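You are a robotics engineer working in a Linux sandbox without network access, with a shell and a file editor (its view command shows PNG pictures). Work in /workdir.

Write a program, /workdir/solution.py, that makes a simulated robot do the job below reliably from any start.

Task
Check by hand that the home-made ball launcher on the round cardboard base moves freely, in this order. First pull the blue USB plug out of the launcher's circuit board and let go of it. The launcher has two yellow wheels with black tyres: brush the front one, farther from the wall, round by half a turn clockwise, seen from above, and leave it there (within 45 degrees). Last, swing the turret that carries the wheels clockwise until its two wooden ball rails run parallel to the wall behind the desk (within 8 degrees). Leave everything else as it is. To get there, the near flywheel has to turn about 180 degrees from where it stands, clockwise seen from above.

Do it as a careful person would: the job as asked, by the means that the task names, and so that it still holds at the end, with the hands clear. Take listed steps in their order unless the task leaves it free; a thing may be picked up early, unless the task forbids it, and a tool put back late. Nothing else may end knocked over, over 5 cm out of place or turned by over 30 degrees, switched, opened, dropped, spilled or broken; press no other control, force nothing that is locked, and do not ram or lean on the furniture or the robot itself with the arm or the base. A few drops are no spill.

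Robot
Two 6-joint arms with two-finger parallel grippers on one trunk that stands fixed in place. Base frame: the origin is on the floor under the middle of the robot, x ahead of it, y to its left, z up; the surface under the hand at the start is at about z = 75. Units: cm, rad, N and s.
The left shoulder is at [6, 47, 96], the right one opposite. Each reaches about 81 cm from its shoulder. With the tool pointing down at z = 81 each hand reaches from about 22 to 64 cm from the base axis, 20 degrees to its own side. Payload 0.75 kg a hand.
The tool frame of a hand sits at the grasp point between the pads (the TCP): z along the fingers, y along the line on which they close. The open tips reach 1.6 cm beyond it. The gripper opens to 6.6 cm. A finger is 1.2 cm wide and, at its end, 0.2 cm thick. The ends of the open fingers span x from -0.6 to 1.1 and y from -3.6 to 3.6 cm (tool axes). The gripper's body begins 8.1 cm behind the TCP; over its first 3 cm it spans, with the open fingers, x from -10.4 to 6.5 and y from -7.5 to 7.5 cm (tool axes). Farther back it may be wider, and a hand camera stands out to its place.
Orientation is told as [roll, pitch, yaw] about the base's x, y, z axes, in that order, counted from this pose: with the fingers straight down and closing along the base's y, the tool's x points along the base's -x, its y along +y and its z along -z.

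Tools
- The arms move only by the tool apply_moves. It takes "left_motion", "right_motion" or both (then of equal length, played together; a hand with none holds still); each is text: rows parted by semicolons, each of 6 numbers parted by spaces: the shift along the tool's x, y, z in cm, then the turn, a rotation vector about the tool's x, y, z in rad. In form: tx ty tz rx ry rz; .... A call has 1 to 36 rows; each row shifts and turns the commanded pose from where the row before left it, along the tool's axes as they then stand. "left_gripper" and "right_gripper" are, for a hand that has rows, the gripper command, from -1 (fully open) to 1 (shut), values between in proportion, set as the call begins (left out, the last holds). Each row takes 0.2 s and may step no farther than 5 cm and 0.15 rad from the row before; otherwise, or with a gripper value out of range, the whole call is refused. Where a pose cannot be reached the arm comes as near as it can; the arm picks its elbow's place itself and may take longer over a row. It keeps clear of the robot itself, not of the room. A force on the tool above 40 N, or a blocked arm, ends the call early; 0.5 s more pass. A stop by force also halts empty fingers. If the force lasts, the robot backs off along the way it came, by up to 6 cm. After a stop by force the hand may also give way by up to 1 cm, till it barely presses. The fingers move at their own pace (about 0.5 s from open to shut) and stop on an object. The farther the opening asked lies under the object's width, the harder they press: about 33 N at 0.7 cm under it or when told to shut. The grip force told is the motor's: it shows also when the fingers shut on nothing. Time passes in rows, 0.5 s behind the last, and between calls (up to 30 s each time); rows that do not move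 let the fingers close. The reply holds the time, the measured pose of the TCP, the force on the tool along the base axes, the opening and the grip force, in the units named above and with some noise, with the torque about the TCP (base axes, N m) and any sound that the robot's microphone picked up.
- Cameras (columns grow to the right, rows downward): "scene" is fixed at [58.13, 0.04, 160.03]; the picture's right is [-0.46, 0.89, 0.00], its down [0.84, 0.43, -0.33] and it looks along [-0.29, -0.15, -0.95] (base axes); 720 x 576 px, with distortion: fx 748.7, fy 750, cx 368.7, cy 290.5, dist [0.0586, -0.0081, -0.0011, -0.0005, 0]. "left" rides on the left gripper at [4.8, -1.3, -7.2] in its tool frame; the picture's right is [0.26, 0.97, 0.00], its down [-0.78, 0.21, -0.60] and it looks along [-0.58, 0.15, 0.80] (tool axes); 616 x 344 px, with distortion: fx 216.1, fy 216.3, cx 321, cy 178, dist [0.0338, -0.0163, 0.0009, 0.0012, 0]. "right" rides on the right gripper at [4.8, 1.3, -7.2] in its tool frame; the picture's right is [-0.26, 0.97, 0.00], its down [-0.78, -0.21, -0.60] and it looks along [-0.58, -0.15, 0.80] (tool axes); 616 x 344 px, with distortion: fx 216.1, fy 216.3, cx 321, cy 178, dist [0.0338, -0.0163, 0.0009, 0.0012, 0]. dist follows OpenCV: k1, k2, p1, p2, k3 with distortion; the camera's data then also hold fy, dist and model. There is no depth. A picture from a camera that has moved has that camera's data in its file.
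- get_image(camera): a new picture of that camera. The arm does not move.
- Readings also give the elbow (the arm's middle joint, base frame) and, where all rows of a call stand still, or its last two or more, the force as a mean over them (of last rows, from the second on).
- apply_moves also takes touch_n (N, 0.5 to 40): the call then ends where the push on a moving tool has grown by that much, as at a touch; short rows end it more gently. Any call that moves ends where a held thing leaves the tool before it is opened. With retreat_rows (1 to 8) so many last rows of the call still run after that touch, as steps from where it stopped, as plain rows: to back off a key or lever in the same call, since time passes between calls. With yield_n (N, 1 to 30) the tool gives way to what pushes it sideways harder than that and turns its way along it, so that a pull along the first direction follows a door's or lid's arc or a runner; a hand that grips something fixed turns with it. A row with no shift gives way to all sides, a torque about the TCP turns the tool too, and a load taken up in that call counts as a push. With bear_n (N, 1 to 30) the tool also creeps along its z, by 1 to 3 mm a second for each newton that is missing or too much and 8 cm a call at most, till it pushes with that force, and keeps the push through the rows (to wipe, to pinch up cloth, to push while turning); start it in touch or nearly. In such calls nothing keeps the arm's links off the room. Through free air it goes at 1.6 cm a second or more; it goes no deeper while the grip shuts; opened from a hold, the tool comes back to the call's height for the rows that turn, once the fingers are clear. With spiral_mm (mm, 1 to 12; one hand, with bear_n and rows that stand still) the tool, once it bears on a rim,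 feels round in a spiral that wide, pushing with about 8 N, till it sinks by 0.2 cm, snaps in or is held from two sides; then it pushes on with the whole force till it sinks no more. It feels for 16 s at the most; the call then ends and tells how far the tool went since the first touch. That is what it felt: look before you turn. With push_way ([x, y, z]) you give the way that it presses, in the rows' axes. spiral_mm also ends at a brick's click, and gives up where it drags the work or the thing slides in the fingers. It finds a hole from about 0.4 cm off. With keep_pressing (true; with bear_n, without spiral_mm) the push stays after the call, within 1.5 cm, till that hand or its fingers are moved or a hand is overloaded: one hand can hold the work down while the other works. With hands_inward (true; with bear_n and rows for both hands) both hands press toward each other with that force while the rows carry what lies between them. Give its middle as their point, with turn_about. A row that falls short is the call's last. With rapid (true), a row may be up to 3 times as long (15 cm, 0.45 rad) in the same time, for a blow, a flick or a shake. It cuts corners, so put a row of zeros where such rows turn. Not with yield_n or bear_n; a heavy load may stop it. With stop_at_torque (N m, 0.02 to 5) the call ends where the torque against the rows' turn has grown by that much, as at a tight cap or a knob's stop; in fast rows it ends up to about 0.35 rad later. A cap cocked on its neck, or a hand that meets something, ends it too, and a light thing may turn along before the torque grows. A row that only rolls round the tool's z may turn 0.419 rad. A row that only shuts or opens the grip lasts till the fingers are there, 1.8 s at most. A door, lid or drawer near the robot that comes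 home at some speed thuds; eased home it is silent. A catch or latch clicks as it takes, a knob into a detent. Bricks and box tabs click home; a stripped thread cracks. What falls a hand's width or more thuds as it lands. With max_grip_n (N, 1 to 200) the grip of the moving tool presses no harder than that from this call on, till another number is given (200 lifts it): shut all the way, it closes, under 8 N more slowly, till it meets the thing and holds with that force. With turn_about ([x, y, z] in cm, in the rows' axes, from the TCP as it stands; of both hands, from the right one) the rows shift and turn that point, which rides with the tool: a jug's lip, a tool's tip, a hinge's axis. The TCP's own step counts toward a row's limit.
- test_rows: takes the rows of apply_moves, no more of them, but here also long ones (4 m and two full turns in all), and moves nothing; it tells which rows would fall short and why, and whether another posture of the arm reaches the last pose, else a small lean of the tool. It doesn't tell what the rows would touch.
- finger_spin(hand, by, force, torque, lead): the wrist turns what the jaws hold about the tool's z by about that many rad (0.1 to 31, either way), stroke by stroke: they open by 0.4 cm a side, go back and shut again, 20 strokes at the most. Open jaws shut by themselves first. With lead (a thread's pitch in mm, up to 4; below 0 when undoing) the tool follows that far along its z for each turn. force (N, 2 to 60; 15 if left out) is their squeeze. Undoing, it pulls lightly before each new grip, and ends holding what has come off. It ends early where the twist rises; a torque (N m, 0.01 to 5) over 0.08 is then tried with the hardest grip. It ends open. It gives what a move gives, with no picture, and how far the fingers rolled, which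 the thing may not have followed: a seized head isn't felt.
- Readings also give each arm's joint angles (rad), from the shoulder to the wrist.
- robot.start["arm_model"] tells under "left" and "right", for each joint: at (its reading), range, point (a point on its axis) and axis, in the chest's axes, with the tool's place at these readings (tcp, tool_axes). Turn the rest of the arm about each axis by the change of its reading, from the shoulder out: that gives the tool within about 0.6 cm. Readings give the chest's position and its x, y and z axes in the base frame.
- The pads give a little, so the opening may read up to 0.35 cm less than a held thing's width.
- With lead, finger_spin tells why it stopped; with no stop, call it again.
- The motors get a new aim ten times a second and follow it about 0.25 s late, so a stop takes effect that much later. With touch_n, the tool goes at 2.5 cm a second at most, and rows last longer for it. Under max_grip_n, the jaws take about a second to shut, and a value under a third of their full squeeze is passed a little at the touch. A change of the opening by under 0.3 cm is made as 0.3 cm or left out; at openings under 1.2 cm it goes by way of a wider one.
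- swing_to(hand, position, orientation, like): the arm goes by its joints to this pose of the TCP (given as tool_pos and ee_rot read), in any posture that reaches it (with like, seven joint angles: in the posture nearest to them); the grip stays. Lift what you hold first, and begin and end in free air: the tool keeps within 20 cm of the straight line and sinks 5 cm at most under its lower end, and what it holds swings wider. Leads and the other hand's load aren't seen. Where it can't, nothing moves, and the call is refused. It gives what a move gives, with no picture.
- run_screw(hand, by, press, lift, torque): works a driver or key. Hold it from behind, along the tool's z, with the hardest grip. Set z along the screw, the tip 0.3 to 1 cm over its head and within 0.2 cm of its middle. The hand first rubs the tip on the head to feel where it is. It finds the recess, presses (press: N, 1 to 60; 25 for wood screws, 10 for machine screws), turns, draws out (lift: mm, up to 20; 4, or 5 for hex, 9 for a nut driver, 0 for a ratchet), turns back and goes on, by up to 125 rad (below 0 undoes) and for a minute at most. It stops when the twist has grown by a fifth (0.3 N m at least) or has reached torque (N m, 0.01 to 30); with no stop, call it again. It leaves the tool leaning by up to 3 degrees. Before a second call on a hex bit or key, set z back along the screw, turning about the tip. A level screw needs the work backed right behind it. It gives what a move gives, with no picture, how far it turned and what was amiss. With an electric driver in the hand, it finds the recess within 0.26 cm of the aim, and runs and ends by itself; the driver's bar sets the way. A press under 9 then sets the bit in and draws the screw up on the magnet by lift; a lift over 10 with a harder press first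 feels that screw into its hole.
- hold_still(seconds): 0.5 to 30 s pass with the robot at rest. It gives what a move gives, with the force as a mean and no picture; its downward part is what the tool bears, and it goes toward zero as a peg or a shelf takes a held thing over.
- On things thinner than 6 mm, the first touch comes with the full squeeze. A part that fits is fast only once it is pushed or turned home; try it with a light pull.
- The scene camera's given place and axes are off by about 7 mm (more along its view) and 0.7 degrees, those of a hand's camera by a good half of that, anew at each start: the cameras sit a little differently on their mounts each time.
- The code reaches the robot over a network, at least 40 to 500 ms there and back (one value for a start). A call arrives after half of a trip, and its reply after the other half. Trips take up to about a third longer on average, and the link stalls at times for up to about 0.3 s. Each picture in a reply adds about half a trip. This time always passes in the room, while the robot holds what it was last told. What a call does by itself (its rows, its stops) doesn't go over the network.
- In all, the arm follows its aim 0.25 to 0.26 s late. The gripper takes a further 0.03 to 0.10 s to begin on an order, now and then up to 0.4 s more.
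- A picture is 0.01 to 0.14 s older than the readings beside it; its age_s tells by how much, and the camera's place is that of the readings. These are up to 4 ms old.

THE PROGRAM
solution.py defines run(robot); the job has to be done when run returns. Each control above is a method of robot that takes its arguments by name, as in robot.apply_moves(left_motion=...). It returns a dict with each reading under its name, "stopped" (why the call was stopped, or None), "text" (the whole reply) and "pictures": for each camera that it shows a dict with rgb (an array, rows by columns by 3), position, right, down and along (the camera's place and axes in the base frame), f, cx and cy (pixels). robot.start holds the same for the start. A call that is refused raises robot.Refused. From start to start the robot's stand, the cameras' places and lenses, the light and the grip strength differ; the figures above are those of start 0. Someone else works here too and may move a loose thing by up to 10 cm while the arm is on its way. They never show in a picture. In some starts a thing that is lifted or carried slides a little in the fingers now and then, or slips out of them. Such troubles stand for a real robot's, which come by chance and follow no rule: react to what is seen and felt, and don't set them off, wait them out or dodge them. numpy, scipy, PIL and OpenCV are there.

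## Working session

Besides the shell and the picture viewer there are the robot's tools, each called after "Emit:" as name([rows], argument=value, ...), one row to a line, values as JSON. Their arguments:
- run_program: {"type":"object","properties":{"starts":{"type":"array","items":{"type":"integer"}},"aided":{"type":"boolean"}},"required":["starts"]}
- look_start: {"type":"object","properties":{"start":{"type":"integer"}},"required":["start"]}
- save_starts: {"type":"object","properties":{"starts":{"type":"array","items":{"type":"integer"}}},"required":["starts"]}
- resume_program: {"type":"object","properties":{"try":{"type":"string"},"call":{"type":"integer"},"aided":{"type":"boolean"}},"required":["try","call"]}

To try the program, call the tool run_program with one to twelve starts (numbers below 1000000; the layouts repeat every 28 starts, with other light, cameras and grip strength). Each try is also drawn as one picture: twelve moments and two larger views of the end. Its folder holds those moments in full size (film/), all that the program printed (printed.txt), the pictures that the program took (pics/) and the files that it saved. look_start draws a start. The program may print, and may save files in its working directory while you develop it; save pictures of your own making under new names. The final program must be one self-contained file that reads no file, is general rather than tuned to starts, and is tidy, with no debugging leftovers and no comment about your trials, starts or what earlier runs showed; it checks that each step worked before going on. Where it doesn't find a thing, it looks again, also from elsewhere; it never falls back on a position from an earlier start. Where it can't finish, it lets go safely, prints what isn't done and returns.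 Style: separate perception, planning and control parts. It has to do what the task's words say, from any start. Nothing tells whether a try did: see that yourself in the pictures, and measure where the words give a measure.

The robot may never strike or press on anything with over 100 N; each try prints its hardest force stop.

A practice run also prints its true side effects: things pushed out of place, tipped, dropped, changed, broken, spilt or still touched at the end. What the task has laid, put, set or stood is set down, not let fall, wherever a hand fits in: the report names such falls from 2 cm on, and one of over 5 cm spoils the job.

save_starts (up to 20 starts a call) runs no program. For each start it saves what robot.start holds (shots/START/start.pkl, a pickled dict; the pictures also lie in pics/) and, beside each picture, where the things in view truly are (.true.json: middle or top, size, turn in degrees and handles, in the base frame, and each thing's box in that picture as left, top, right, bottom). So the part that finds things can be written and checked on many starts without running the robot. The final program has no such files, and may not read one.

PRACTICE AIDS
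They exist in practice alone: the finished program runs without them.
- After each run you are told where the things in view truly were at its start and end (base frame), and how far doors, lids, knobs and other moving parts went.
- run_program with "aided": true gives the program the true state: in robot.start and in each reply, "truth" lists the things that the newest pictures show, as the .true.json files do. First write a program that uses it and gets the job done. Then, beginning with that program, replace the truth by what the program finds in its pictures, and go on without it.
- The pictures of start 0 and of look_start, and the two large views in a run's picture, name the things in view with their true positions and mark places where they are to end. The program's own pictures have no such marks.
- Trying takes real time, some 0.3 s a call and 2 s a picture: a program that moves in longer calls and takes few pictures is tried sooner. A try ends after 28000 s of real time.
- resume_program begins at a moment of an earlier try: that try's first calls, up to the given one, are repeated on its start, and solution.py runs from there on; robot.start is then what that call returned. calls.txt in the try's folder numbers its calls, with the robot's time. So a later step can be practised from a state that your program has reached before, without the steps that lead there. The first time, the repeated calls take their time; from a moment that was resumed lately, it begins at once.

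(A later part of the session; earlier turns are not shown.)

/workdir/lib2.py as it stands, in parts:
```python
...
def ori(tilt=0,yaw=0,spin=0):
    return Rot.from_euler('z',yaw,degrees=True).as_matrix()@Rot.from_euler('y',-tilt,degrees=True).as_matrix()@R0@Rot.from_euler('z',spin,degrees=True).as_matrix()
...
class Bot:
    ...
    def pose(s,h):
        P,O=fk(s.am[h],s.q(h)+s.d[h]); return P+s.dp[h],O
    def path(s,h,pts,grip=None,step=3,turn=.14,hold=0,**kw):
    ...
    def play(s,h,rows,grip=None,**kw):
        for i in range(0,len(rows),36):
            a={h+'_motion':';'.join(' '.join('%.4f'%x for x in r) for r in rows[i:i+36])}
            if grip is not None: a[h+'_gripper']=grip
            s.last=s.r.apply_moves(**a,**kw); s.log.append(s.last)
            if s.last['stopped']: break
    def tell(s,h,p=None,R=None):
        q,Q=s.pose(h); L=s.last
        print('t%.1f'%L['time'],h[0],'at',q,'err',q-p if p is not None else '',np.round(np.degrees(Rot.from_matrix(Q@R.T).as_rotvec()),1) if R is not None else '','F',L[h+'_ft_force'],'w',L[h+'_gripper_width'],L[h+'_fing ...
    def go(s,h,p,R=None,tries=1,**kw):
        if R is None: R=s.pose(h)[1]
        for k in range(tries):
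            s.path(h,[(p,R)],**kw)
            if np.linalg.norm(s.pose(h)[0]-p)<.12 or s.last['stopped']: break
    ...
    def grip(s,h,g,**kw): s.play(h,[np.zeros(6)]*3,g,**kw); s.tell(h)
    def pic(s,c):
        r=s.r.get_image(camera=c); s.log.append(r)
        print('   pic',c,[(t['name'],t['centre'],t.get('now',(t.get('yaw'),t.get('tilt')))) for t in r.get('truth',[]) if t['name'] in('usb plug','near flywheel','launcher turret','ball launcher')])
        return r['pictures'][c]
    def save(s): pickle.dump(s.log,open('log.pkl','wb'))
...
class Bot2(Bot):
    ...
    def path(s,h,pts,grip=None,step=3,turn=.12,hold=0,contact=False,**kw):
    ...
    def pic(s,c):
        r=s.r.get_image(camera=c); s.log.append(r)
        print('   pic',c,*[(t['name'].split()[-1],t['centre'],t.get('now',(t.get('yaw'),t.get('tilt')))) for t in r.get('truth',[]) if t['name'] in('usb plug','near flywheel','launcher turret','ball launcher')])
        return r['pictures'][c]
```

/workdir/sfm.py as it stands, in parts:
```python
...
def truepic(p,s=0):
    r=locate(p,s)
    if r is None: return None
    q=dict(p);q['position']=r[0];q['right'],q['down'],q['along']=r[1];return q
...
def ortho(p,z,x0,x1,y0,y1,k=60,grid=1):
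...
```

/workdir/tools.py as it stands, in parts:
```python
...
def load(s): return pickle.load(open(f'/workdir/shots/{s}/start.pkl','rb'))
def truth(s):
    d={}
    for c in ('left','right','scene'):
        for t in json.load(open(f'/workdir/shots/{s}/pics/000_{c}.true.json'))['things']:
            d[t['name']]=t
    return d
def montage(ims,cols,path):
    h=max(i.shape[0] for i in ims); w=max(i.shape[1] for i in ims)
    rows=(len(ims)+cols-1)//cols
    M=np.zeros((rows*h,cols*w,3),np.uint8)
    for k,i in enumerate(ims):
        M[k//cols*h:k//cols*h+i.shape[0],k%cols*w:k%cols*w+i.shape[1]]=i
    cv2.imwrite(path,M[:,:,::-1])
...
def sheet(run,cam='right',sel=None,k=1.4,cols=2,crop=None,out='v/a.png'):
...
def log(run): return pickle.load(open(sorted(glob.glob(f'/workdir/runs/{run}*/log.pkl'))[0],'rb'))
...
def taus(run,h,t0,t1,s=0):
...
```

View /workdir/start0/pics/000_scene.png

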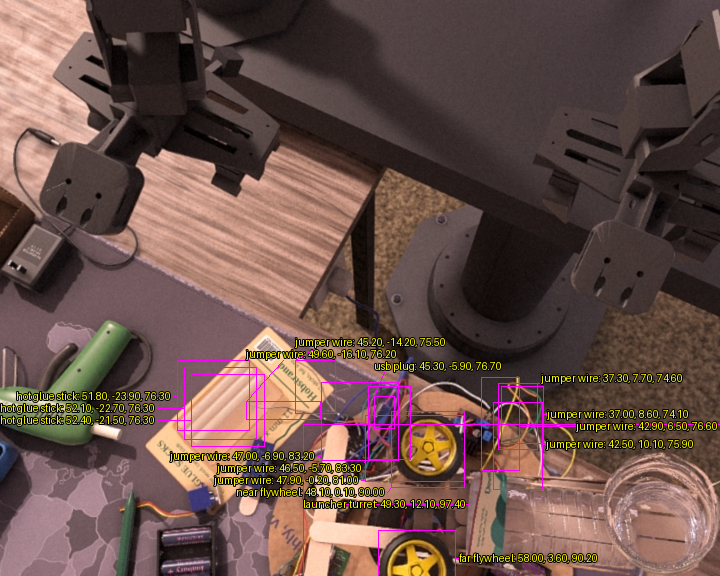

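```bash
cd /workdir && ls runs runs/008* runs/008*/pics && cat runs/008*/printed.txt | cut -c1-260 && python -c "
from tools import *
sheet('008','right',[0,2,3,5,8,11],k=1.3,cols=2)
sheet('008','left',None,k=1.5,cols=1,out='v/b.png')
"
```

```text
runs:
003_start0
004_start0
005_start0
006_start0
007_start0
007_start2
008_start0

runs/008_start0:
calls.txt
film
film.png
log.pkl
pics
printed.txt
solution.py

runs/008_start0/pics:
000_left.json
000_left.png
000_right.json
000_right.png
000_scene.json
000_scene.png
012_left.json
012_left.png
015_right.json
015_right.png
019_left.json
019_left.png
022_right.json
022_right.png
025_right.json
025_right.png
027_right.json
027_right.png
029_right.json
029_right.png
032_right.json
032_right.png
034_right.json
034_right.png
037_right.json
037_right.png
039_right.json
039_right.png
041_right.json
041_right.png
044_right.json
044_right.png
046_right.json
046_right.png
052_right.json
052_right.png
053_scene.json
053_scene.png
t8.9 l at [33.02 14.04 89.98] err [ 0.02  0.04 -0.02] [0.1 0.1 0.2] F [-0.7, -2.2, 5.2] w 0.0 25.3  
t18.6 r at [ 36.16 -10.18  91.61] err [ 0.16 -0.18 -0.39] [-0.7 -0.1 -0.4] F [0.3, 1.5, 5.7] w 3.0 0.1  
t20.5 l at [42.04 13.53 80.22] err [ 0.04 -0.27  0.22] [-0.7 -0.1  0. ] F [-6.9, 7.8, 6.0] w 0.0 25.8  
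t21.5 l at [41.93 13.69 79.84] err [-0.07 -0.11 -0.16] [-0.1  0.1 -0.3] F [1.3, -2.9, 4.9] w 0.0 25.7  
t23.4 l at [45.59 13.67 77.56] err [ 0.09 -0.13 -0.14] [ 0.1  0.  -0. ] F [-8.8, 8.3, 7.1] w 0.0 25.9  
t24.5 l at [45.6  13.7  77.53] err [ 0.1  -0.1  -0.17] [ 0.3  0.1 -0.2] F [5.7, -10.4, -11.2] w 0.0 25.6  
   pic left ('plug', [45.3, -5.9, 76.7], (-90.0, 90)) ('flywheel', [48.1, 0.1, 90.0], -0.0) ('turret', [49.3, 12.1, 97.4], 20.0)
t26.6 r at [41.2  -5.92 80.65] err [ 0.2  -0.02 -0.35] [-0.6  0.2  0. ] F [-7.8, -12.1, 5.7] w 3.0 0.2  
t27.6 r at [41.27 -5.84 80.7 ] err [ 0.27  0.06 -0.3 ] [ 0.4 -0.3 -0.1] F [6.2, 11.6, -8.1] w 3.0 0.0  
   pic right ('plug', [45.3, -5.9, 76.7], (-90.0, 90)) ('flywheel', [48.1, 0.1, 90.0], -0.0) ('turret', [49.3, 12.1, 97.4], 20.0)
t29.3 l at [45.8  13.36 77.16] err [ 0.3  -0.44  0.76] [-0.5 -0.8  0. ] F [-4.4, 8.3, 11.7] w 0.0 25.8  
t31.6 l at [46.4  12.68 77.11] err   F [-3.4, 3.9, 18.6] w 0.0 25.8  
['time: 31.6', 'left_tool_pos: [46.5, 14.36, 76.62]', 'left_ee_rot: [0.058, 1.004, -3.102]'] ["left joints allow a turn about the tool's z of: [2.443, -3.491]", 'chest position: [-0.01, -0.01, 96.02]', 'chest axes: [[1.0, 0.0, 0.0002], [0.0, 1.0, 0.0001], [-0.
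   pic left ('plug', [45.3, -5.9, 76.7], (-90.0, 90)) ('flywheel', [48.1, 0.1, 90.0], -0.0) ('turret', [49.3, 12.1, 97.4], 20.0)
t33.4 r at [44.08 -5.81 78.95] err [-0.12  0.09 -0.05] [0.1 0.1 0.1] F [-8.3, -12.3, 6.9] w 3.0 0.0  
t34.3 r at [44.29 -5.86 78.97] err [ 0.09  0.04 -0.03] [ 0.1 -0.1  0. ] F [-9.0, -13.7, 7.0] w 3.0 0.0  
   pic right ('plug', [45.3, -5.9, 76.7], (-90.0, 90)) ('flywheel', [48.1, 0.1, 90.0], -0.0) ('turret', [49.3, 12.1, 97.4], 20.0)
t36.0 r at [44.57 -5.96 76.89] err [ 0.07 -0.06 -0.11] [-0.1  0.1  0.2] F [-8.2, -12.6, 8.4] w 3.0 0.1  
   pic right ('plug', [45.3, -5.9, 76.7], (-90.0, 90)) ('flywheel', [48.1, 0.1, 90.0], -0.0) ('turret', [49.3, 12.1, 97.4], 20.0)
t37.6 r at [44.68 -6.03 76.95] err   F [-9.0, -14.3, 8.7] w 1.25 32.8  
   pic right ('plug', [45.4, -5.9, 76.7], (-89.0, 90)) ('flywheel', [48.2, 0.1, 90.0], -0.0) ('turret', [49.4, 12.1, 97.4], 20.1)
t39.3 r at [44.5  -5.97 77.02] err [0.31 0.06 0.07] [-0.2  0.   0.1] F [13.3, 15.5, -11.7] w 1.25 33.1  
t39.3 l at [46.42 12.49 77.06] err   F [-3.4, 5.0, 20.5] w 0.0 26.1  
   pic right ('plug', [45.2, -5.9, 76.7], (-89.0, 90)) ('flywheel', [48.0, 0.1, 90.0], 0.2) ('turret', [49.4, 12.1, 97.4], 19.9)
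t41.4 r at [44.01 -6.   76.96] err [0.33 0.02 0.01] [-0.4 -0.1  0.4] F [14.2, 16.2, -11.2] w 1.25 33.5  
t41.4 l at [46.47 12.41 77.13] err   F [-3.3, 3.6, 19.8] w 0.0 25.8  
   pic right ('plug', [44.8, -5.9, 76.7], (-89.0, 90)) ('flywheel', [47.7, 0.0, 90.0], 0.2) ('turret', [49.2, 12.0, 97.4], 19.9)
t43.5 r at [43.56 -6.03 77.02] err [ 0.38 -0.01  0.07] [-0.3 -0.1  0.5] F [14.2, 16.6, -12.0] w 1.25 32.4  
t43.5 l at [46.45 12.44 77.03] err   F [-3.8, 3.9, 20.4] w 0.0 26.2  
   pic right ('plug', [44.3, -6.0, 76.7], (-89.0, 90)) ('flywheel', [47.4, 0.0, 90.0], 0.1) ('turret', [49.1, 11.9, 97.4], 20.1)
t45.6 r at [43.02 -6.03 77.03] err [ 0.34 -0.01  0.07] [-0.3 -0.3  0.7] F [13.2, 16.2, -13.0] w 1.25 32.9  
t45.6 l at [46.46 12.42 77.04] err   F [-1.6, 3.6, 20.9] w 0.0 25.5  
   pic right ('plug', [43.7, -6.0, 76.7], (-89.0, 90)) ('flywheel', [47.0, -0.1, 90.0], 0.1) ('turret', [48.9, 11.8, 97.4], 20.1)
t47.7 r at [42.55 -6.09 76.95] err [ 0.36 -0.06  0.  ] [-0.4 -0.2  0.6] F [15.2, 16.1, -11.0] w 1.25 33.0  
t47.7 l at [46.49 12.4  77.  ] err   F [-4.4, 5.8, 22.7] w 0.0 26.4  
   pic right ('plug', [43.3, -6.0, 76.7], (-89.0, 90)) ('flywheel', [46.9, -0.8, 90.0], -2.9) ('turret', [47.9, 11.2, 97.4], 25.8)
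t49.3 r at [42.14 -6.04 76.89] err   F [4.6, 5.7, -7.6] w 2.92 0.0  
   pic right ('plug', [43.3, -6.0, 76.7], (-89.0, 90)) ('flywheel', [46.9, -0.8, 90.0], -2.9) ('turret', [47.9, 11.2, 97.4], 25.8)
t51.2 r at [41.86 -6.16 79.61] err [ 0.22 -0.13 -0.28] [-1.1  0.2  0.9] F [7.6, 11.6, -10.7] w 2.92 0.2  
   pic right ('plug', [43.3, -6.0, 76.7], (-89.0, 90)) ('flywheel', [46.9, -0.8, 90.0], -2.9) ('turret', [47.9, 11.2, 97.4], 25.8)
t52.5 r at [38.06 -5.92 84.18] err [0.06 0.08 0.18] [-0.4 -0.5  0.2] F [6.2, 14.2, -10.1] w 2.92 0.0  
   pic right ('plug', [43.3, -6.0, 76.7], (-89.0, 90)) ('flywheel', [46.9, -0.8, 90.0], -2.9) ('turret', [47.9, 11.2, 97.4], 25.8)
t54.8 l at [44.99 13.24 78.03] err [-0.53  0.89 -1.97] [1.4 2.3 0.7] F [7.1, -8.8, -11.0] w 0.0 26.0  
t56.6 l at [33.98 16.23 86.12] err [-0.02  0.23  0.12] [ 0.3  0.6 -0.3] F [6.6, -9.8, -7.6] w 0.0 25.7  
   pic right ('plug', [43.3, -6.0, 76.7], (-89.0, 90)) ('flywheel', [46.9, -0.8, 90.0], -2.9) ('turret', [47.9, 11.2, 97.4], 25.8)
   pic scene ('plug', [43.3, -6.0, 76.7], (-89.0, 90)) ('flywheel', [46.9, -0.8, 90.0], -2.9) ('turret', [47.9, 11.2, 97.4], 25.8)
```

View /workdir/v/a.png

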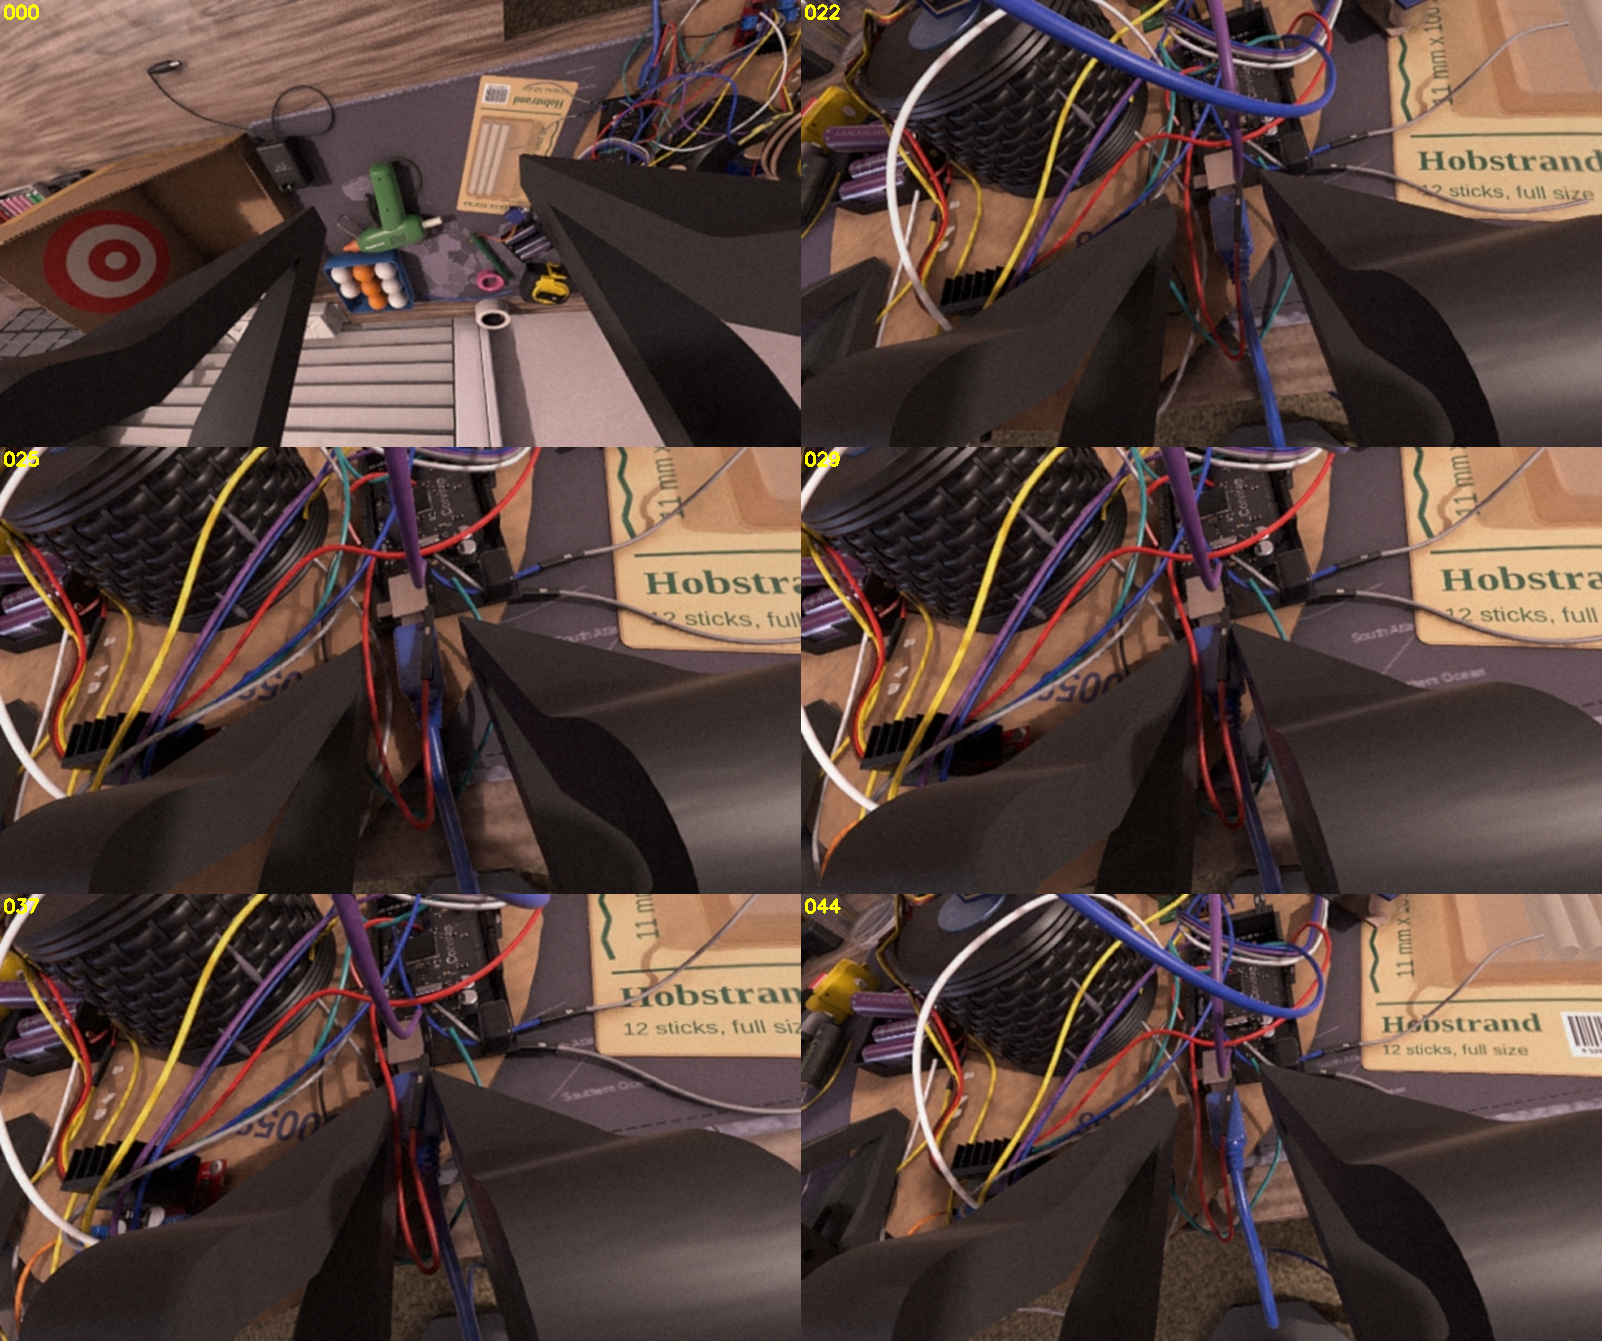

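View /workdir/v/b.png

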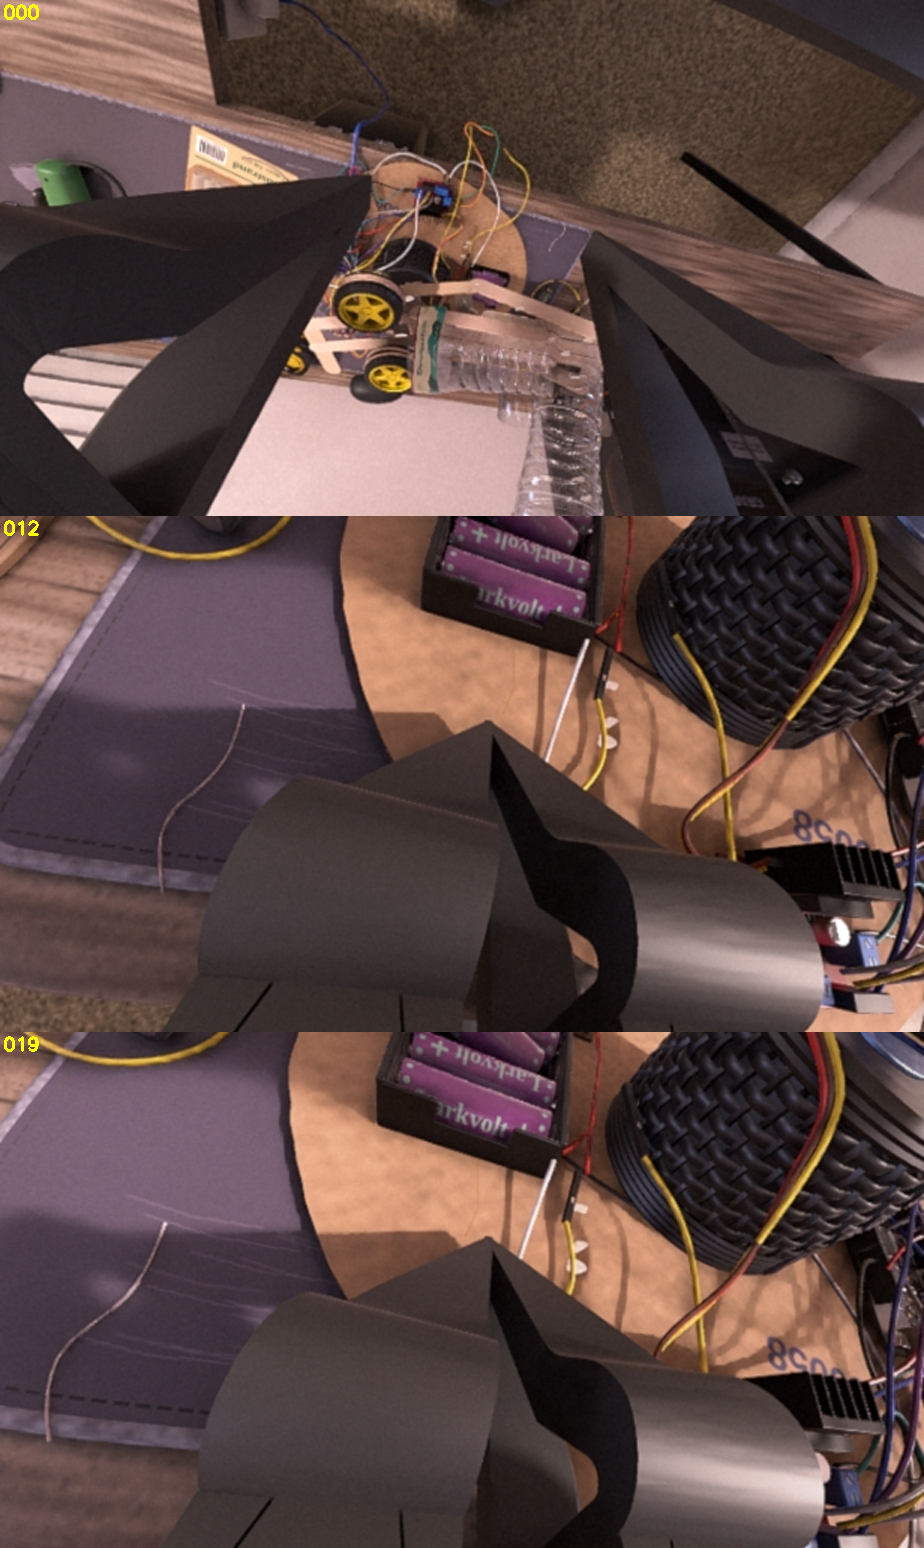

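```bash
cd /workdir && cat sfm.py | sed -n '1,200p' | grep -n "^def \|^    return" ; sed -n '/^def ortho/,/^def /p' sfm.py; sed -n '/^def mappic/,/^def /p' sfm.py; python - <<'E'
from tools import *
import json
T=truth(0)
for k,t in T.items(): print(k,{a:b for a,b in t.items() if a not in('box','name')})
E
```

```text
8:def feats(p,n=2500):
15:    return uv,xy,d.astype(np.float32)
16:def match(a,b,r=.8):
20:    return np.c_[np.nonzero(ok)[0],j[ok]]
21:def shift(s): return np.array(truth(s)['usb plug']['centre'])-[45.3,-5.9,76.7]
22:def tri(Cs,Rs,xy):
26:    return np.linalg.solve(A+1e-9*np.eye(3),b)
27:def skew(v):
29:def ba(C,R,X,ci,pi,xy,f,C0,R0,sC,sR,scale,iters=8):
48:    return C,R,X,e
103:def locate(p,s=0):
117:def truepic(p,s=0):
121:def mappic(run,k):
124:def ortho(p,z,x0,x1,y0,y1,k=60,grid=1):
133:    return im
def ortho(p,z,x0,x1,y0,y1,k=60,grid=1):
    X,Y=np.meshgrid(np.arange(x1,x0,-1/k),np.arange(y1,y0,-1/k),indexing='ij')
    uv=proj(p,np.c_[X.ravel(),Y.ravel(),np.full(X.size,z)]).reshape(X.shape+(2,)).astype(np.float32)
    im=cv2.remap(p['rgb'],uv[...,0],uv[...,1],cv2.INTER_CUBIC)
    if grid:
        for x in np.arange(np.ceil(x0),x1,grid):
            r=int((x1-x)*k);cv2.putText(im,'%g'%x,(0,r),0,.4,(255,255,255))
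            for y in np.arange(np.ceil(y0),y1,grid): cv2.circle(im,(int((y1-y)*k),r),1,(255,255,255),-1)
        for y in np.arange(np.ceil(y0),y1,grid): cv2.putText(im,'%g'%y,(int((y1-y)*k),10),0,.4,(255,255,255))
    return im
def mappic(run,k):
    m=pickle.load(open('/workdir/map.pkl','rb'));i=m['tags'].index((run,k))
    q=dict(log(run)[k]['pictures']['right'] if isinstance(run,str) else load(run)['pictures'][k]);q['position']=m['C'][i];q['right'],q['down'],q['along']=m['R'][i];return q
def ortho(p,z,x0,x1,y0,y1,k=60,grid=1):
usb plug {'centre': [45.3, -5.9, 76.7], 'size': [1.4, 1.2, 4.4], 'yaw': -90.0, 'tilt': 90, 'foot_top_z': [76.2, 77.3]}
near flywheel {'centre': [48.1, 0.1, 90.0], 'moves': 'turns', 'axis': [0.0, 0.0, 1.0], 'pivot': [48.1, 0.1, 90.0], 'now': -0.0, 'shut_open': [0.0, 360.0]}
launcher turret {'centre': [49.3, 12.1, 97.4], 'handles': [[50.7, -8.1, 88.1]], 'moves': 'turns', 'axis': [0.0, 0.0, 1.0], 'pivot': [54.6, 2.9, 84.8], 'now': 20.0, 'shut_open': [0.0, 30.0]}
jumper wire {'centre': [45.2, -14.2, 75.5], 'corners': [[47.2, -10.9, 75.7], [47.2, -10.9, 75.7], [44.0, -17.8, 75.5], [44.0, -17.8, 75.5]], 'top_z': 75.7}
hot glue stick {'centre': [52.4, -21.5, 76.3], 'size': [10.0, 1.1, 1.1], 'yaw': -16.0, 'tilt': 15, 'foot_top_z': [75.7, 77.0]}
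far flywheel {'centre': [58.0, 3.6, 90.2], 'moves': 'turns', 'axis': [0.0, 0.0, 1.0], 'pivot': [58.0, 3.6, 90.2], 'now': -0.0, 'shut_open': [0.0, 360.0]}
```

```bash
cd /workdir && python - <<'E'
from tools import *
from sfm import *
L=log('008')
pics=[r['pictures'] for r in L if r.get('pictures')]
print([list(p) for p in pics])
ims=[]
for p in (pics[0]['left'],pics[1]['right'],pics[3]['right']):
    q=truepic(p); ims.append(ortho(q,75.7,38,56,-13,18,k=30,grid=2))
for c in('left',):
    q=truepic(load(0)['pictures'][c]); ims.append(ortho(q,75.7,38,56,-13,18,k=30,grid=2))
montage(ims,2,'v/a.png')
E
```

```text
[['left'], ['right'], ['left'], ['right'], ['right'], ['right'], ['right'], ['right'], ['right'], ['right'], ['right'], ['right'], ['right'], ['right'], ['right'], ['scene']]Traceback (most recent call last):
  File "<stdin>", line 8, in <module>
  File "/workdir/sfm.py", line 126, in ortho
    uv=proj(p,np.c_[X.ravel(),Y.ravel(),np.full(X.size,z)]).reshape(X.shape+(2,)).astype(np.float32)
       ~~~~^^^^^^^^^^^^^^^^^^^^^^^^^^^^^^^^^^^^^^^^^^^^^^^^
  File "/workdir/tools.py", line 31, in proj
    X=np.atleast_2d(np.array(X,float)); c=(X-p['position'])@camR(p).T
                                             ~^^^^^^^^^^^^
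TypeError: 'NoneType' object is not subscriptable
```

View /workdir/v/a.png

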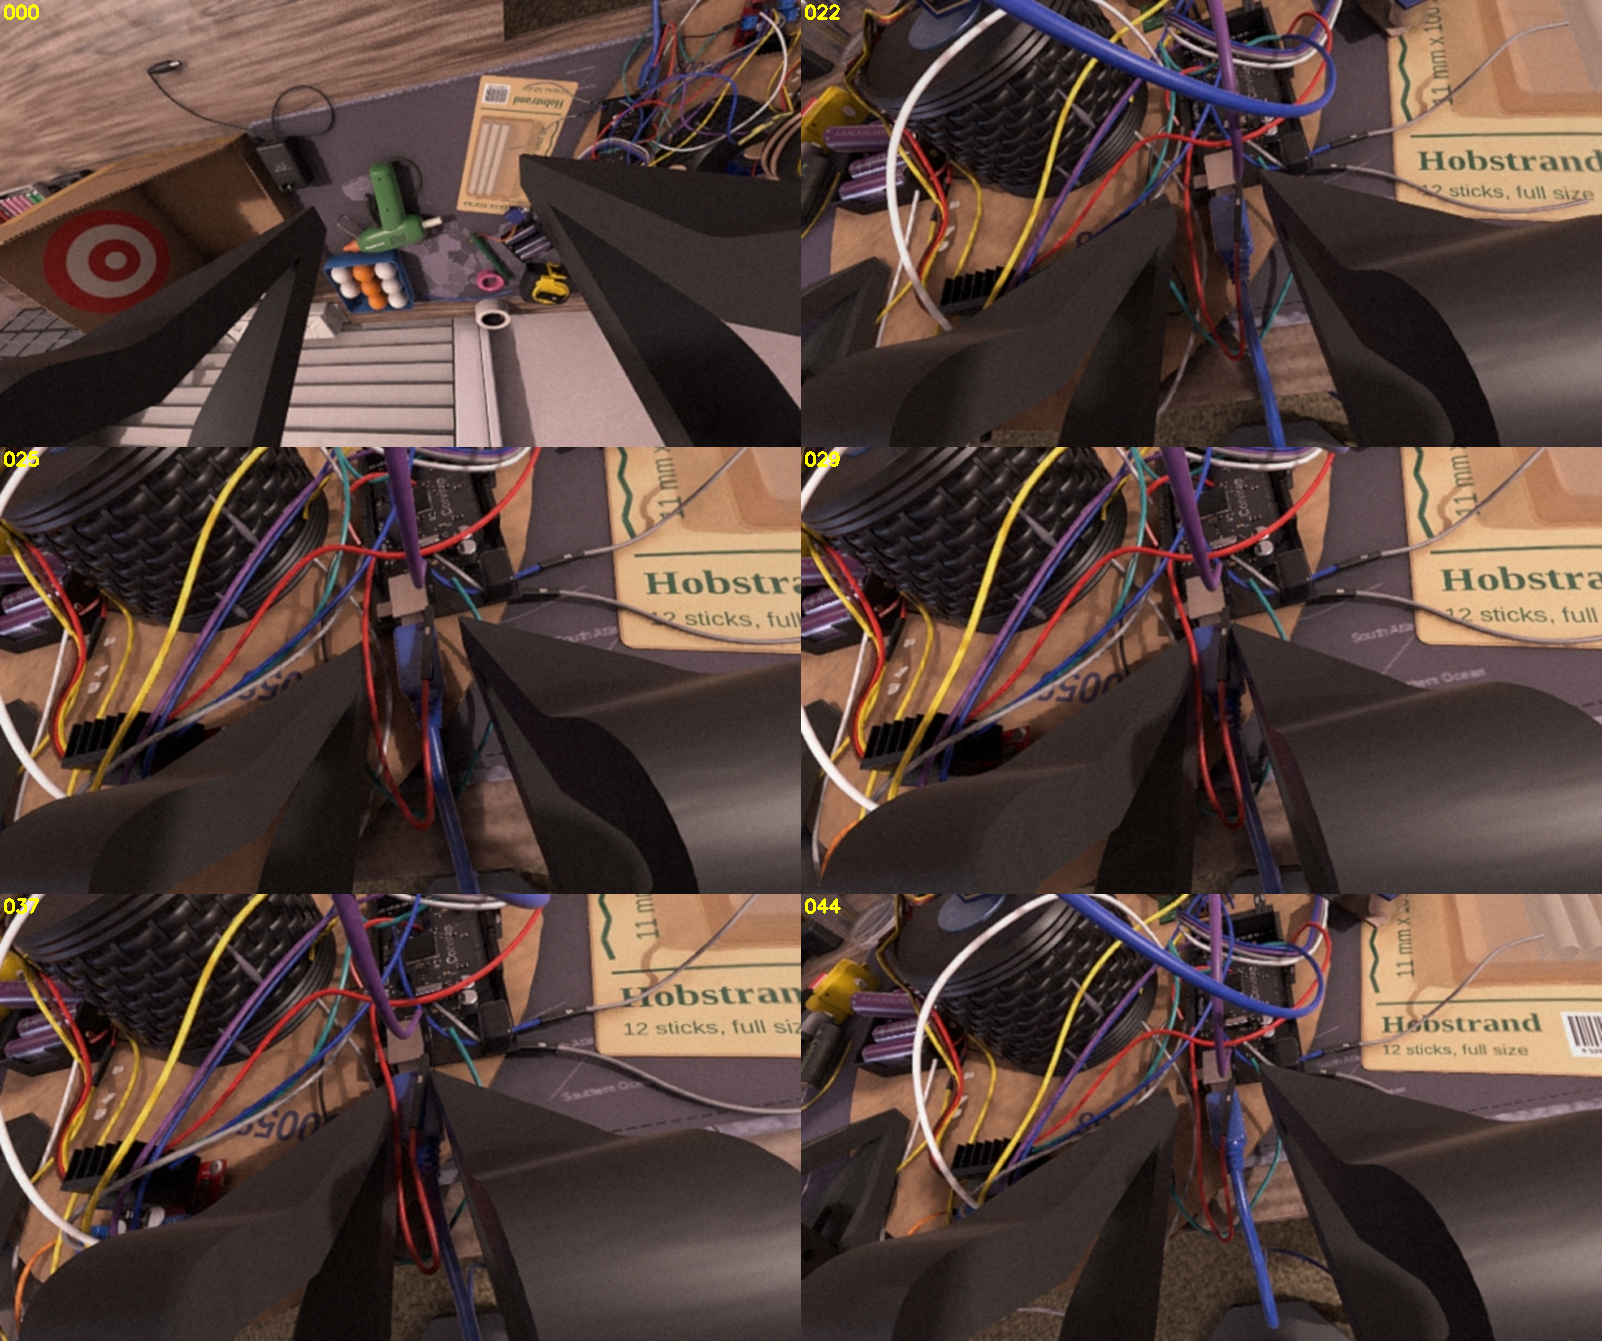

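```bash
cd /workdir && python - <<'E'
from tools import *
from sfm import *
L=log('008')
pics=[r['pictures'] for r in L if r.get('pictures')]
ims=[]
for p in (pics[1]['right'],load(0)['pictures']['left']):
    q=truepic(p)
    if q is None: print('none');continue
    ims.append(ortho(q,75.7,38,56,-13,18,k=24,grid=2))
montage(ims,2,'v/a.png')
E
```

```text
(no output)
```

View /workdir/v/a.png

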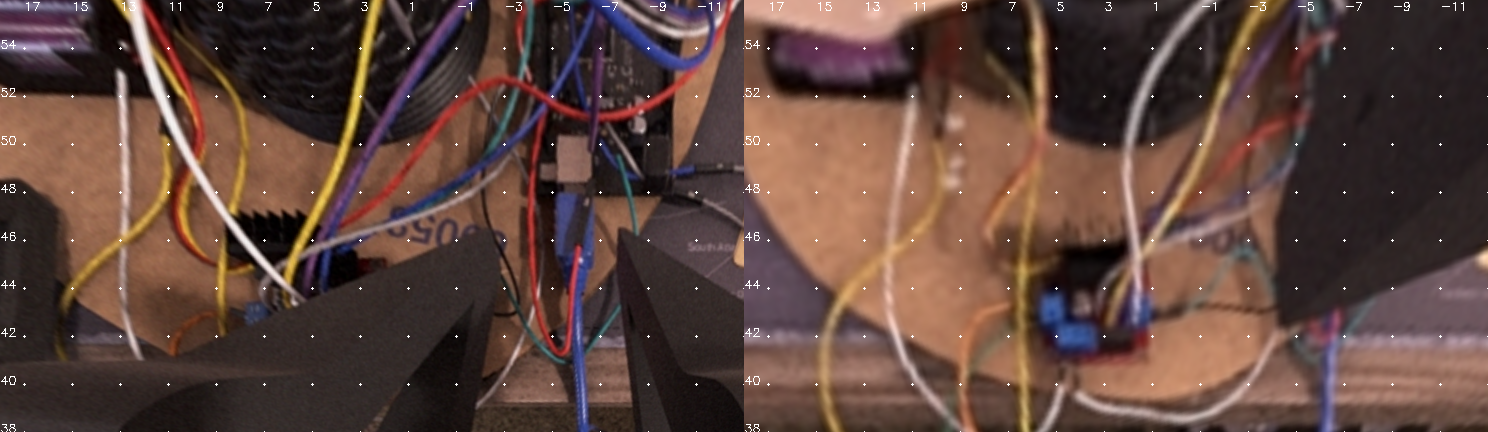

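```bash
cd /workdir && cat lib2.py > solution.py && cat >> solution.py <<'E'
def run(robot):
    b=Bot2(robot)
    L=ori(60,-8,180)
    b.path('left',[([28,14,102],ori(30)),([30,14,98],ori(50,0,90)),([33,12,88],L)],grip=1)
    b.path('right',[([36,-14,97],ori(30)),([36,-12,94],ori(50,0,-90)),([36,-10,92],ori(55,0,-180))],grip=0.1)
    O=ori(58,0,-180)
    b.go('left',[41,10,80.5],L,tries=2)
    b.pic('left')
    b.go('left',[45.8,9,77.7],L,tries=1,step=1)
    b.pic('left')
    b.go('left',[45.8,9,76.4],L,step=.4,contact=True)
    down=b.pose('left')[1].T@[-.2,.19,-1]
    b.play('left',[np.zeros(6)]*8,bear_n=25,push_way=down.tolist(),keep_pressing=True);b.tell('left')
    b.pic('left')
    b.go('right',[41,-5.9,81],O,tries=2)
    b.pic('right')
    b.go('right',[44.2,-5.9,79],O,tries=1,step=1)
    b.go('right',[44.5,-5.9,77.0],O,step=.5)
    b.grip('right',1)
    b.pic('right')
    p,O=b.pose('right')
    for k in range(1,6):
        b.go('right',p-[.5*k,0,0],O,step=.2,contact=True);b.tell('left')
        b.pic('right')
    b.grip('right',0.1)
    b.pic('right')
    b.go('right',b.pose('right')[0]+[-.5,0,3],O,step=1)
    b.pic('right')
    b.go('right',[38,-6,84],O)
    b.pic('right')
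    b.go('left',b.pose('left')[0]+[-1,0,5],L,step=.6)
    b.go('left',[34,12,86],L)
    robot.hold_still(seconds=5)
    b.pic('right');b.pic('scene')
    b.save()
E
```

```text
(no output)
```

Emit:
run_program(starts=[0], aided=true)

```text
start 0: the program ran to its end; ended at 61 s after 40 calls; force stops 1, the hardest at 40 N; side effects: none; picture: runs/009_start0/film.png
truly, at the start (base frame, cm): usb plug middle [45.3, -5.9, 76.7], turned -90.0 degrees; near flywheel middle [48.1, 0.1, 90.0], turned to -0.0 degrees (shut 0.0, open 360.0); launcher turret middle [49.3, 12.1, 97.4], turned to 20.0 degrees (shut 0.0, open 30.0); jumper wire middle [46.5, -5.7, 83.3]; jumper wire middle [47.0, -6.9, 83.2]; jumper wire middle [47.9, -0.2, 81.0]; jumper wire middle [37.3, 7.7, 74.6]; jumper wire middle [42.9, 6.5, 76.6]; hot glue stick middle [51.8, -23.9, 76.3], turned -16.0 degrees; hot glue stick middle [52.1, -22.7, 76.3], turned -16.0 degrees; jumper wire middle [37.0, 8.6, 74.1]; hot glue stick middle [52.4, -21.5, 76.3], turned -16.0 degrees; far flywheel middle [58.0, 3.6, 90.2], turned to -0.0 degrees (shut 0.0, open 360.0); jumper wire middle [42.5, 10.1, 75.9]; jumper wire middle [49.6, -16.1, 76.2]; jumper wire middle [45.2, -14.2, 75.5]
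truly, at the end (base frame, cm): usb plug middle [44.1, -6.5, 76.7], turned -91.0 degrees; near flywheel middle [47.4, -0.5, 90.0], turned to 0.5 degrees (shut 0.0, open 360.0); launcher turret middle [49.7, 11.3, 97.4], turned to 19.1 degrees (shut 0.0, open 30.0); jumper wire middle [45.3, -6.2, 83.3]; jumper wire middle [45.7, -7.5, 83.1]; jumper wire middle [43.1, -5.7, 77.5]; jumper wire middle [42.4, -5.3, 76.3]; jumper wire middle [42.8, -2.2, 75.8]; jumper wire middle [47.2, -0.9, 81.0]; jumper wire middle [37.5, 8.7, 75.7]; jumper wire middle [37.0, 8.7, 74.1]; jumper wire middle [43.4, -14.6, 75.5]; jumper wire middle [42.1, 12.3, 75.3]; jumper wire middle [42.6, 9.8, 75.9]; jumper wire middle [42.7, 6.8, 77.0]; sensor lead middle [51.9, -9.6, 77.9]
truly, parts that move: near flywheel turns from 0 (shut) to 360 (open) degrees: -0 at the start, -0 to 0.6 on the way, 0.5 at the end; launcher turret turns from 0 (shut) to 30 (open) degrees: 20 at the start, 18.3 to 20 on the way, 19.1 at the end; far flywheel turns from 0 (shut) to 360 (open) degrees: -0 at the start, -0 to -0 on the way, -0 at the end
0.1  
   pic right ('plug', [45.7, -5.9, 76.7], (-91.0, 91)) ('flywheel', [48.5, 0.1, 90.0], 0.3) ('turret', [49.8, 12.1, 97.4], 19.0)
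t38.9 r at [44.02 -6.18 76.95] err [ 0.32 -0.23 -0.03] [ 0.1 -0.2  0. ] F [13.2, 12.5, -10.3] w 1.25 32.9  
t38.9 l at [46.52  8.53 76.98] err   F [-2.7, 2.0, 0.8] w 0.0 0.0  
   pic right ('plug', [45.3, -6.1, 76.7], (-91.0, 91)) ('flywheel', [48.2, -0.1, 90.0], 0.3) ('turret', [49.8, 11.9, 97.4], 19.1)
t41.0 r at [43.64 -6.21 76.99] err [ 0.44 -0.26  0.02] [-0.5 -0.3  0. ] F [13.5, 12.6, -11.2] w 1.25 33.1  
t41.0 l at [46.52  8.53 76.98] err   F [-2.0, 2.2, 1.0] w 0.0 0.0  
   pic right ('plug', [44.9, -6.2, 76.7], (-91.0, 91)) ('flywheel', [47.9, -0.2, 90.0], 0.3) ('turret', [49.7, 11.7, 97.4], 19.3)
t42.8 r at [43.23 -6.38 76.88] err [ 0.53 -0.43 -0.09] [-0.3 -0.4 -0.3] F [14.8, 12.7, -10.4] w 1.25 33.5  
t42.8 l at [46.41  8.51 76.93] err   F [-2.7, 0.6, 1.3] w 0.0 0.1  
   pic right ('plug', [44.6, -6.3, 76.7], (-91.0, 91)) ('flywheel', [47.7, -0.3, 90.0], 0.5) ('turret', [49.7, 11.6, 97.4], 19.0)
t45.1 r at [42.8  -6.5  76.89] err [ 0.6  -0.55 -0.09] [-0.4 -0.4 -0.4] F [14.1, 11.9, -11.0] w 1.25 32.7  
t45.1 l at [46.33  8.43 76.93] err   F [-2.2, 1.7, 2.0] w 0.0 0.0  
   pic right ('plug', [44.1, -6.4, 76.7], (-91.0, 91)) ('flywheel', [47.4, -0.5, 90.0], 0.5) ('turret', [49.7, 11.3, 97.4], 19.0)
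t46.8 r at [42.09 -6.21 76.73] err   F [7.2, 12.3, -11.3] w 2.92 0.1  
   pic right ('plug', [44.1, -6.4, 76.7], (-91.0, 91)) ('flywheel', [47.4, -0.5, 90.0], 0.5) ('turret', [49.7, 11.3, 97.4], 19.0)
t48.7 r at [42.06 -6.42 79.46] err [ 0.47 -0.21 -0.27] [-0.6 -0.4  0.2] F [7.8, 11.6, -10.2] w 2.92 0.0  
   pic right ('plug', [44.1, -6.4, 76.7], (-91.0, 91)) ('flywheel', [47.4, -0.5, 90.0], 0.6) ('turret', [49.8, 11.3, 97.4], 18.9)
t50.1 r at [37.99 -5.97 84.04] err [-0.01  0.03  0.04] [ 0.1 -0.2 -0.2] F [6.7, 13.8, -9.6] w 2.92 0.0  
   pic right ('plug', [44.1, -6.5, 76.7], (-91.0, 91)) ('flywheel', [47.4, -0.5, 90.0], 0.6) ('turret', [49.8, 11.3, 97.4], 18.9)
t53.1 l at [45.76  8.56 82.62] err [0.35 0.05 0.69] [-0.1 -0.4 -0.1] F [7.2, -10.0, -11.4] w 0.0 0.1  
t55.0 l at [34.1  11.9  87.02] err [ 0.1  -0.1   1.02] [-0.7 -0.8 -0.2] F [5.8, -10.1, -10.6] w 0.0 0.0  
   pic right ('plug', [44.1, -6.5, 76.7], (-91.0, 91)) ('flywheel', [47.4, -0.5, 90.0], 0.5) ('turret', [49.7, 11.3, 97.4], 19.1)
   pic scene ('plug', [44.1, -6.5, 76.7], (-91.0, 91)) ('flywheel', [47.4, -0.5, 90.0], 0.5) ('turret', [49.7, 11.3, 97.4], 19.1)
```

```bash
cd /workdir && head -22 runs/009*/printed.txt | cut -c1-220; python -c "
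from tools import *
taus('009','left',18,34)
sheet('009','left',[2,3],k=1.2,cols=2)
"
```

```text
t8.9 l at [33.01 12.12 88.18] err [0.01 0.12 0.18] [-1.3 -0.   1.3] F [-0.7, -2.3, 4.8] w 0.0 25.3  
t18.6 r at [ 36.18 -10.2   91.67] err [ 0.18 -0.2  -0.33] [-0.9 -0.3 -0.1] F [0.5, 2.3, 6.1] w 3.0 0.1  
t20.3 l at [40.97  9.88 80.73] err [-0.03 -0.12  0.23] [-0.6 -0.   0.4] F [-6.5, 8.3, 6.1] w 0.0 25.8  
t21.3 l at [41.03  9.93 80.42] err [ 0.03 -0.07 -0.08] [ 0.1 -0.1 -0.2] F [0.0, -3.5, 5.4] w 0.0 25.7  
   pic left ('plug', [45.3, -5.9, 76.7], (-90.0, 90)) ('flywheel', [48.1, 0.1, 90.0], -0.0) ('turret', [49.3, 12.1, 97.4], 20.0)
t23.6 l at [45.81  8.97 77.62] err [ 0.01 -0.03 -0.08] [ 0.1  0.3 -0.4] F [-8.0, 8.3, 7.3] w 0.0 25.4  
   pic left ('plug', [45.3, -5.9, 76.7], (-90.0, 90)) ('flywheel', [48.1, 0.1, 90.0], -0.0) ('turret', [49.3, 12.1, 97.4], 20.0) ('launcher', [55.0, 3.8, 79.9], (-92.0, 0))
t25.3 l at [46.19  8.72 76.95] err [ 0.39 -0.28  0.55] [-0.1 -0.8 -0.2] F [-5.3, 9.4, 13.3] w 0.0 25.7  
t27.5 l at [46.58  8.65 76.98] err   F [-1.4, 3.1, 1.0] w 0.0 0.1 stopped in row 8 (left hand): the force on the tool passed its limit at 40 N (the readings are from after the stop); the commanded pose is now the measure
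   pic left ('plug', [45.8, -6.5, 76.7], (-89.0, 90)) ('flywheel', [48.4, -0.3, 90.0], 0.4) ('turret', [49.7, 11.7, 97.4], 18.3) ('launcher', [55.2, 3.5, 79.9], (-91.0, 0))
t29.6 r at [41.42 -5.82 81.43] err [0.42 0.08 0.43] [ 0.1 -0.2 -0.3] F [-6.8, -11.9, 6.2] w 3.0 0.2  
t30.5 r at [41.47 -5.68 81.23] err [0.47 0.22 0.23] [ 1.  -0.5 -0.5] F [2.2, 3.3, 4.8] w 3.0 0.0  
   pic right ('plug', [45.8, -6.5, 76.7], (-89.0, 90)) ('flywheel', [48.4, -0.3, 90.0], 0.4) ('turret', [49.7, 11.7, 97.4], 18.3)
t32.4 r at [44.05 -5.86 78.9 ] err [-0.15  0.04 -0.1 ] [0.1 0.2 0. ] F [-9.1, -12.4, 7.1] w 3.0 0.0  
t33.9 r at [44.51 -5.83 76.97] err [ 0.01  0.07 -0.03] [0.  0.1 0.2] F [-8.3, -12.0, 7.7] w 3.0 0.0  
t35.3 r at [44.7  -5.95 76.97] err   F [-7.6, -12.5, 8.2] w 1.25 32.9  
   pic right ('plug', [46.0, -5.8, 76.7], (-91.0, 90)) ('flywheel', [48.6, 0.2, 90.0], 0.3) ('turret', [49.9, 12.2, 97.4], 18.9)
t37.0 r at [44.44 -6.03 76.93] err [ 0.25 -0.08 -0.05] [ 0.  -0.2  0.2] F [13.3, 13.9, -10.1] w 1.25 32.5  
t37.0 l at [46.52  8.53 76.98] err   F [-1.5, 1.1, 0.6] w 0.0 0.1  
   pic right ('plug', [45.7, -5.9, 76.7], (-91.0, 91)) ('flywheel', [48.5, 0.1, 90.0], 0.3) ('turret', [49.8, 12.1, 97.4], 19.0)
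t38.9 r at [44.02 -6.18 76.95] err [ 0.32 -0.23 -0.03] [ 0.1 -0.2  0. ] F [13.2, 12.5, -10.3] w 1.25 32.9  
t38.9 l at [46.52  8.53 76.98] err   F [-2.7, 2.0, 0.8] w 0.0 0.0  
18.6 dq [0. 0. 0. 0. 0. 0.] tau [ 0.24 -1.55 -0.81 -0.19  0.62  0.08]
20.3 dq [-184.  309. -227. -249.  -82.  123.] tau [-0.84 -1.39  2.12  0.82  1.44  0.03]
21.3 dq [ -3.   8.   0. -13.  -1.  -2.] tau [ 1.04 -3.14 -2.52 -0.69  0.65  0.08]
23.6 dq [ -94.  131. -164.  -64.  -63.  -26.] tau [-0.71 -1.85  1.94  0.8   1.46  0.11]
25.3 dq [  0.  34. -25. -21.  21.  24.] tau [-1.68 -4.8   0.39  0.39  1.94  0.02]
27.5 dq [  1.  24.  -5. -59.  52.  86.] tau [-0.76  0.04  0.82  0.29  0.46 -0.04]
29.6 dq [ 0.  0.  0.  1.  0. -2.] tau [-0.54  0.37  0.77  0.22  0.37 -0.06]
30.5 dq [ 0.  0. -2.  0.  0.  0.] tau [-0.84  0.37  0.42  0.18  0.38 -0.04]
32.4 dq [ 0.  0.  0.  0. -2.  0.] tau [-0.8  -0.16  0.09  0.11  0.49 -0.02]
33.9 dq [0. 0. 0. 0. 0. 0.] tau [-0.49  0.01  0.3   0.08  0.37 -0.07]
per N of Fx [-0.33 -0.03 -0.12 -0.03  0.09 -0.  ] Fz [ 0.   -0.41 -0.24 -0.08  0.14 -0.  ]
```

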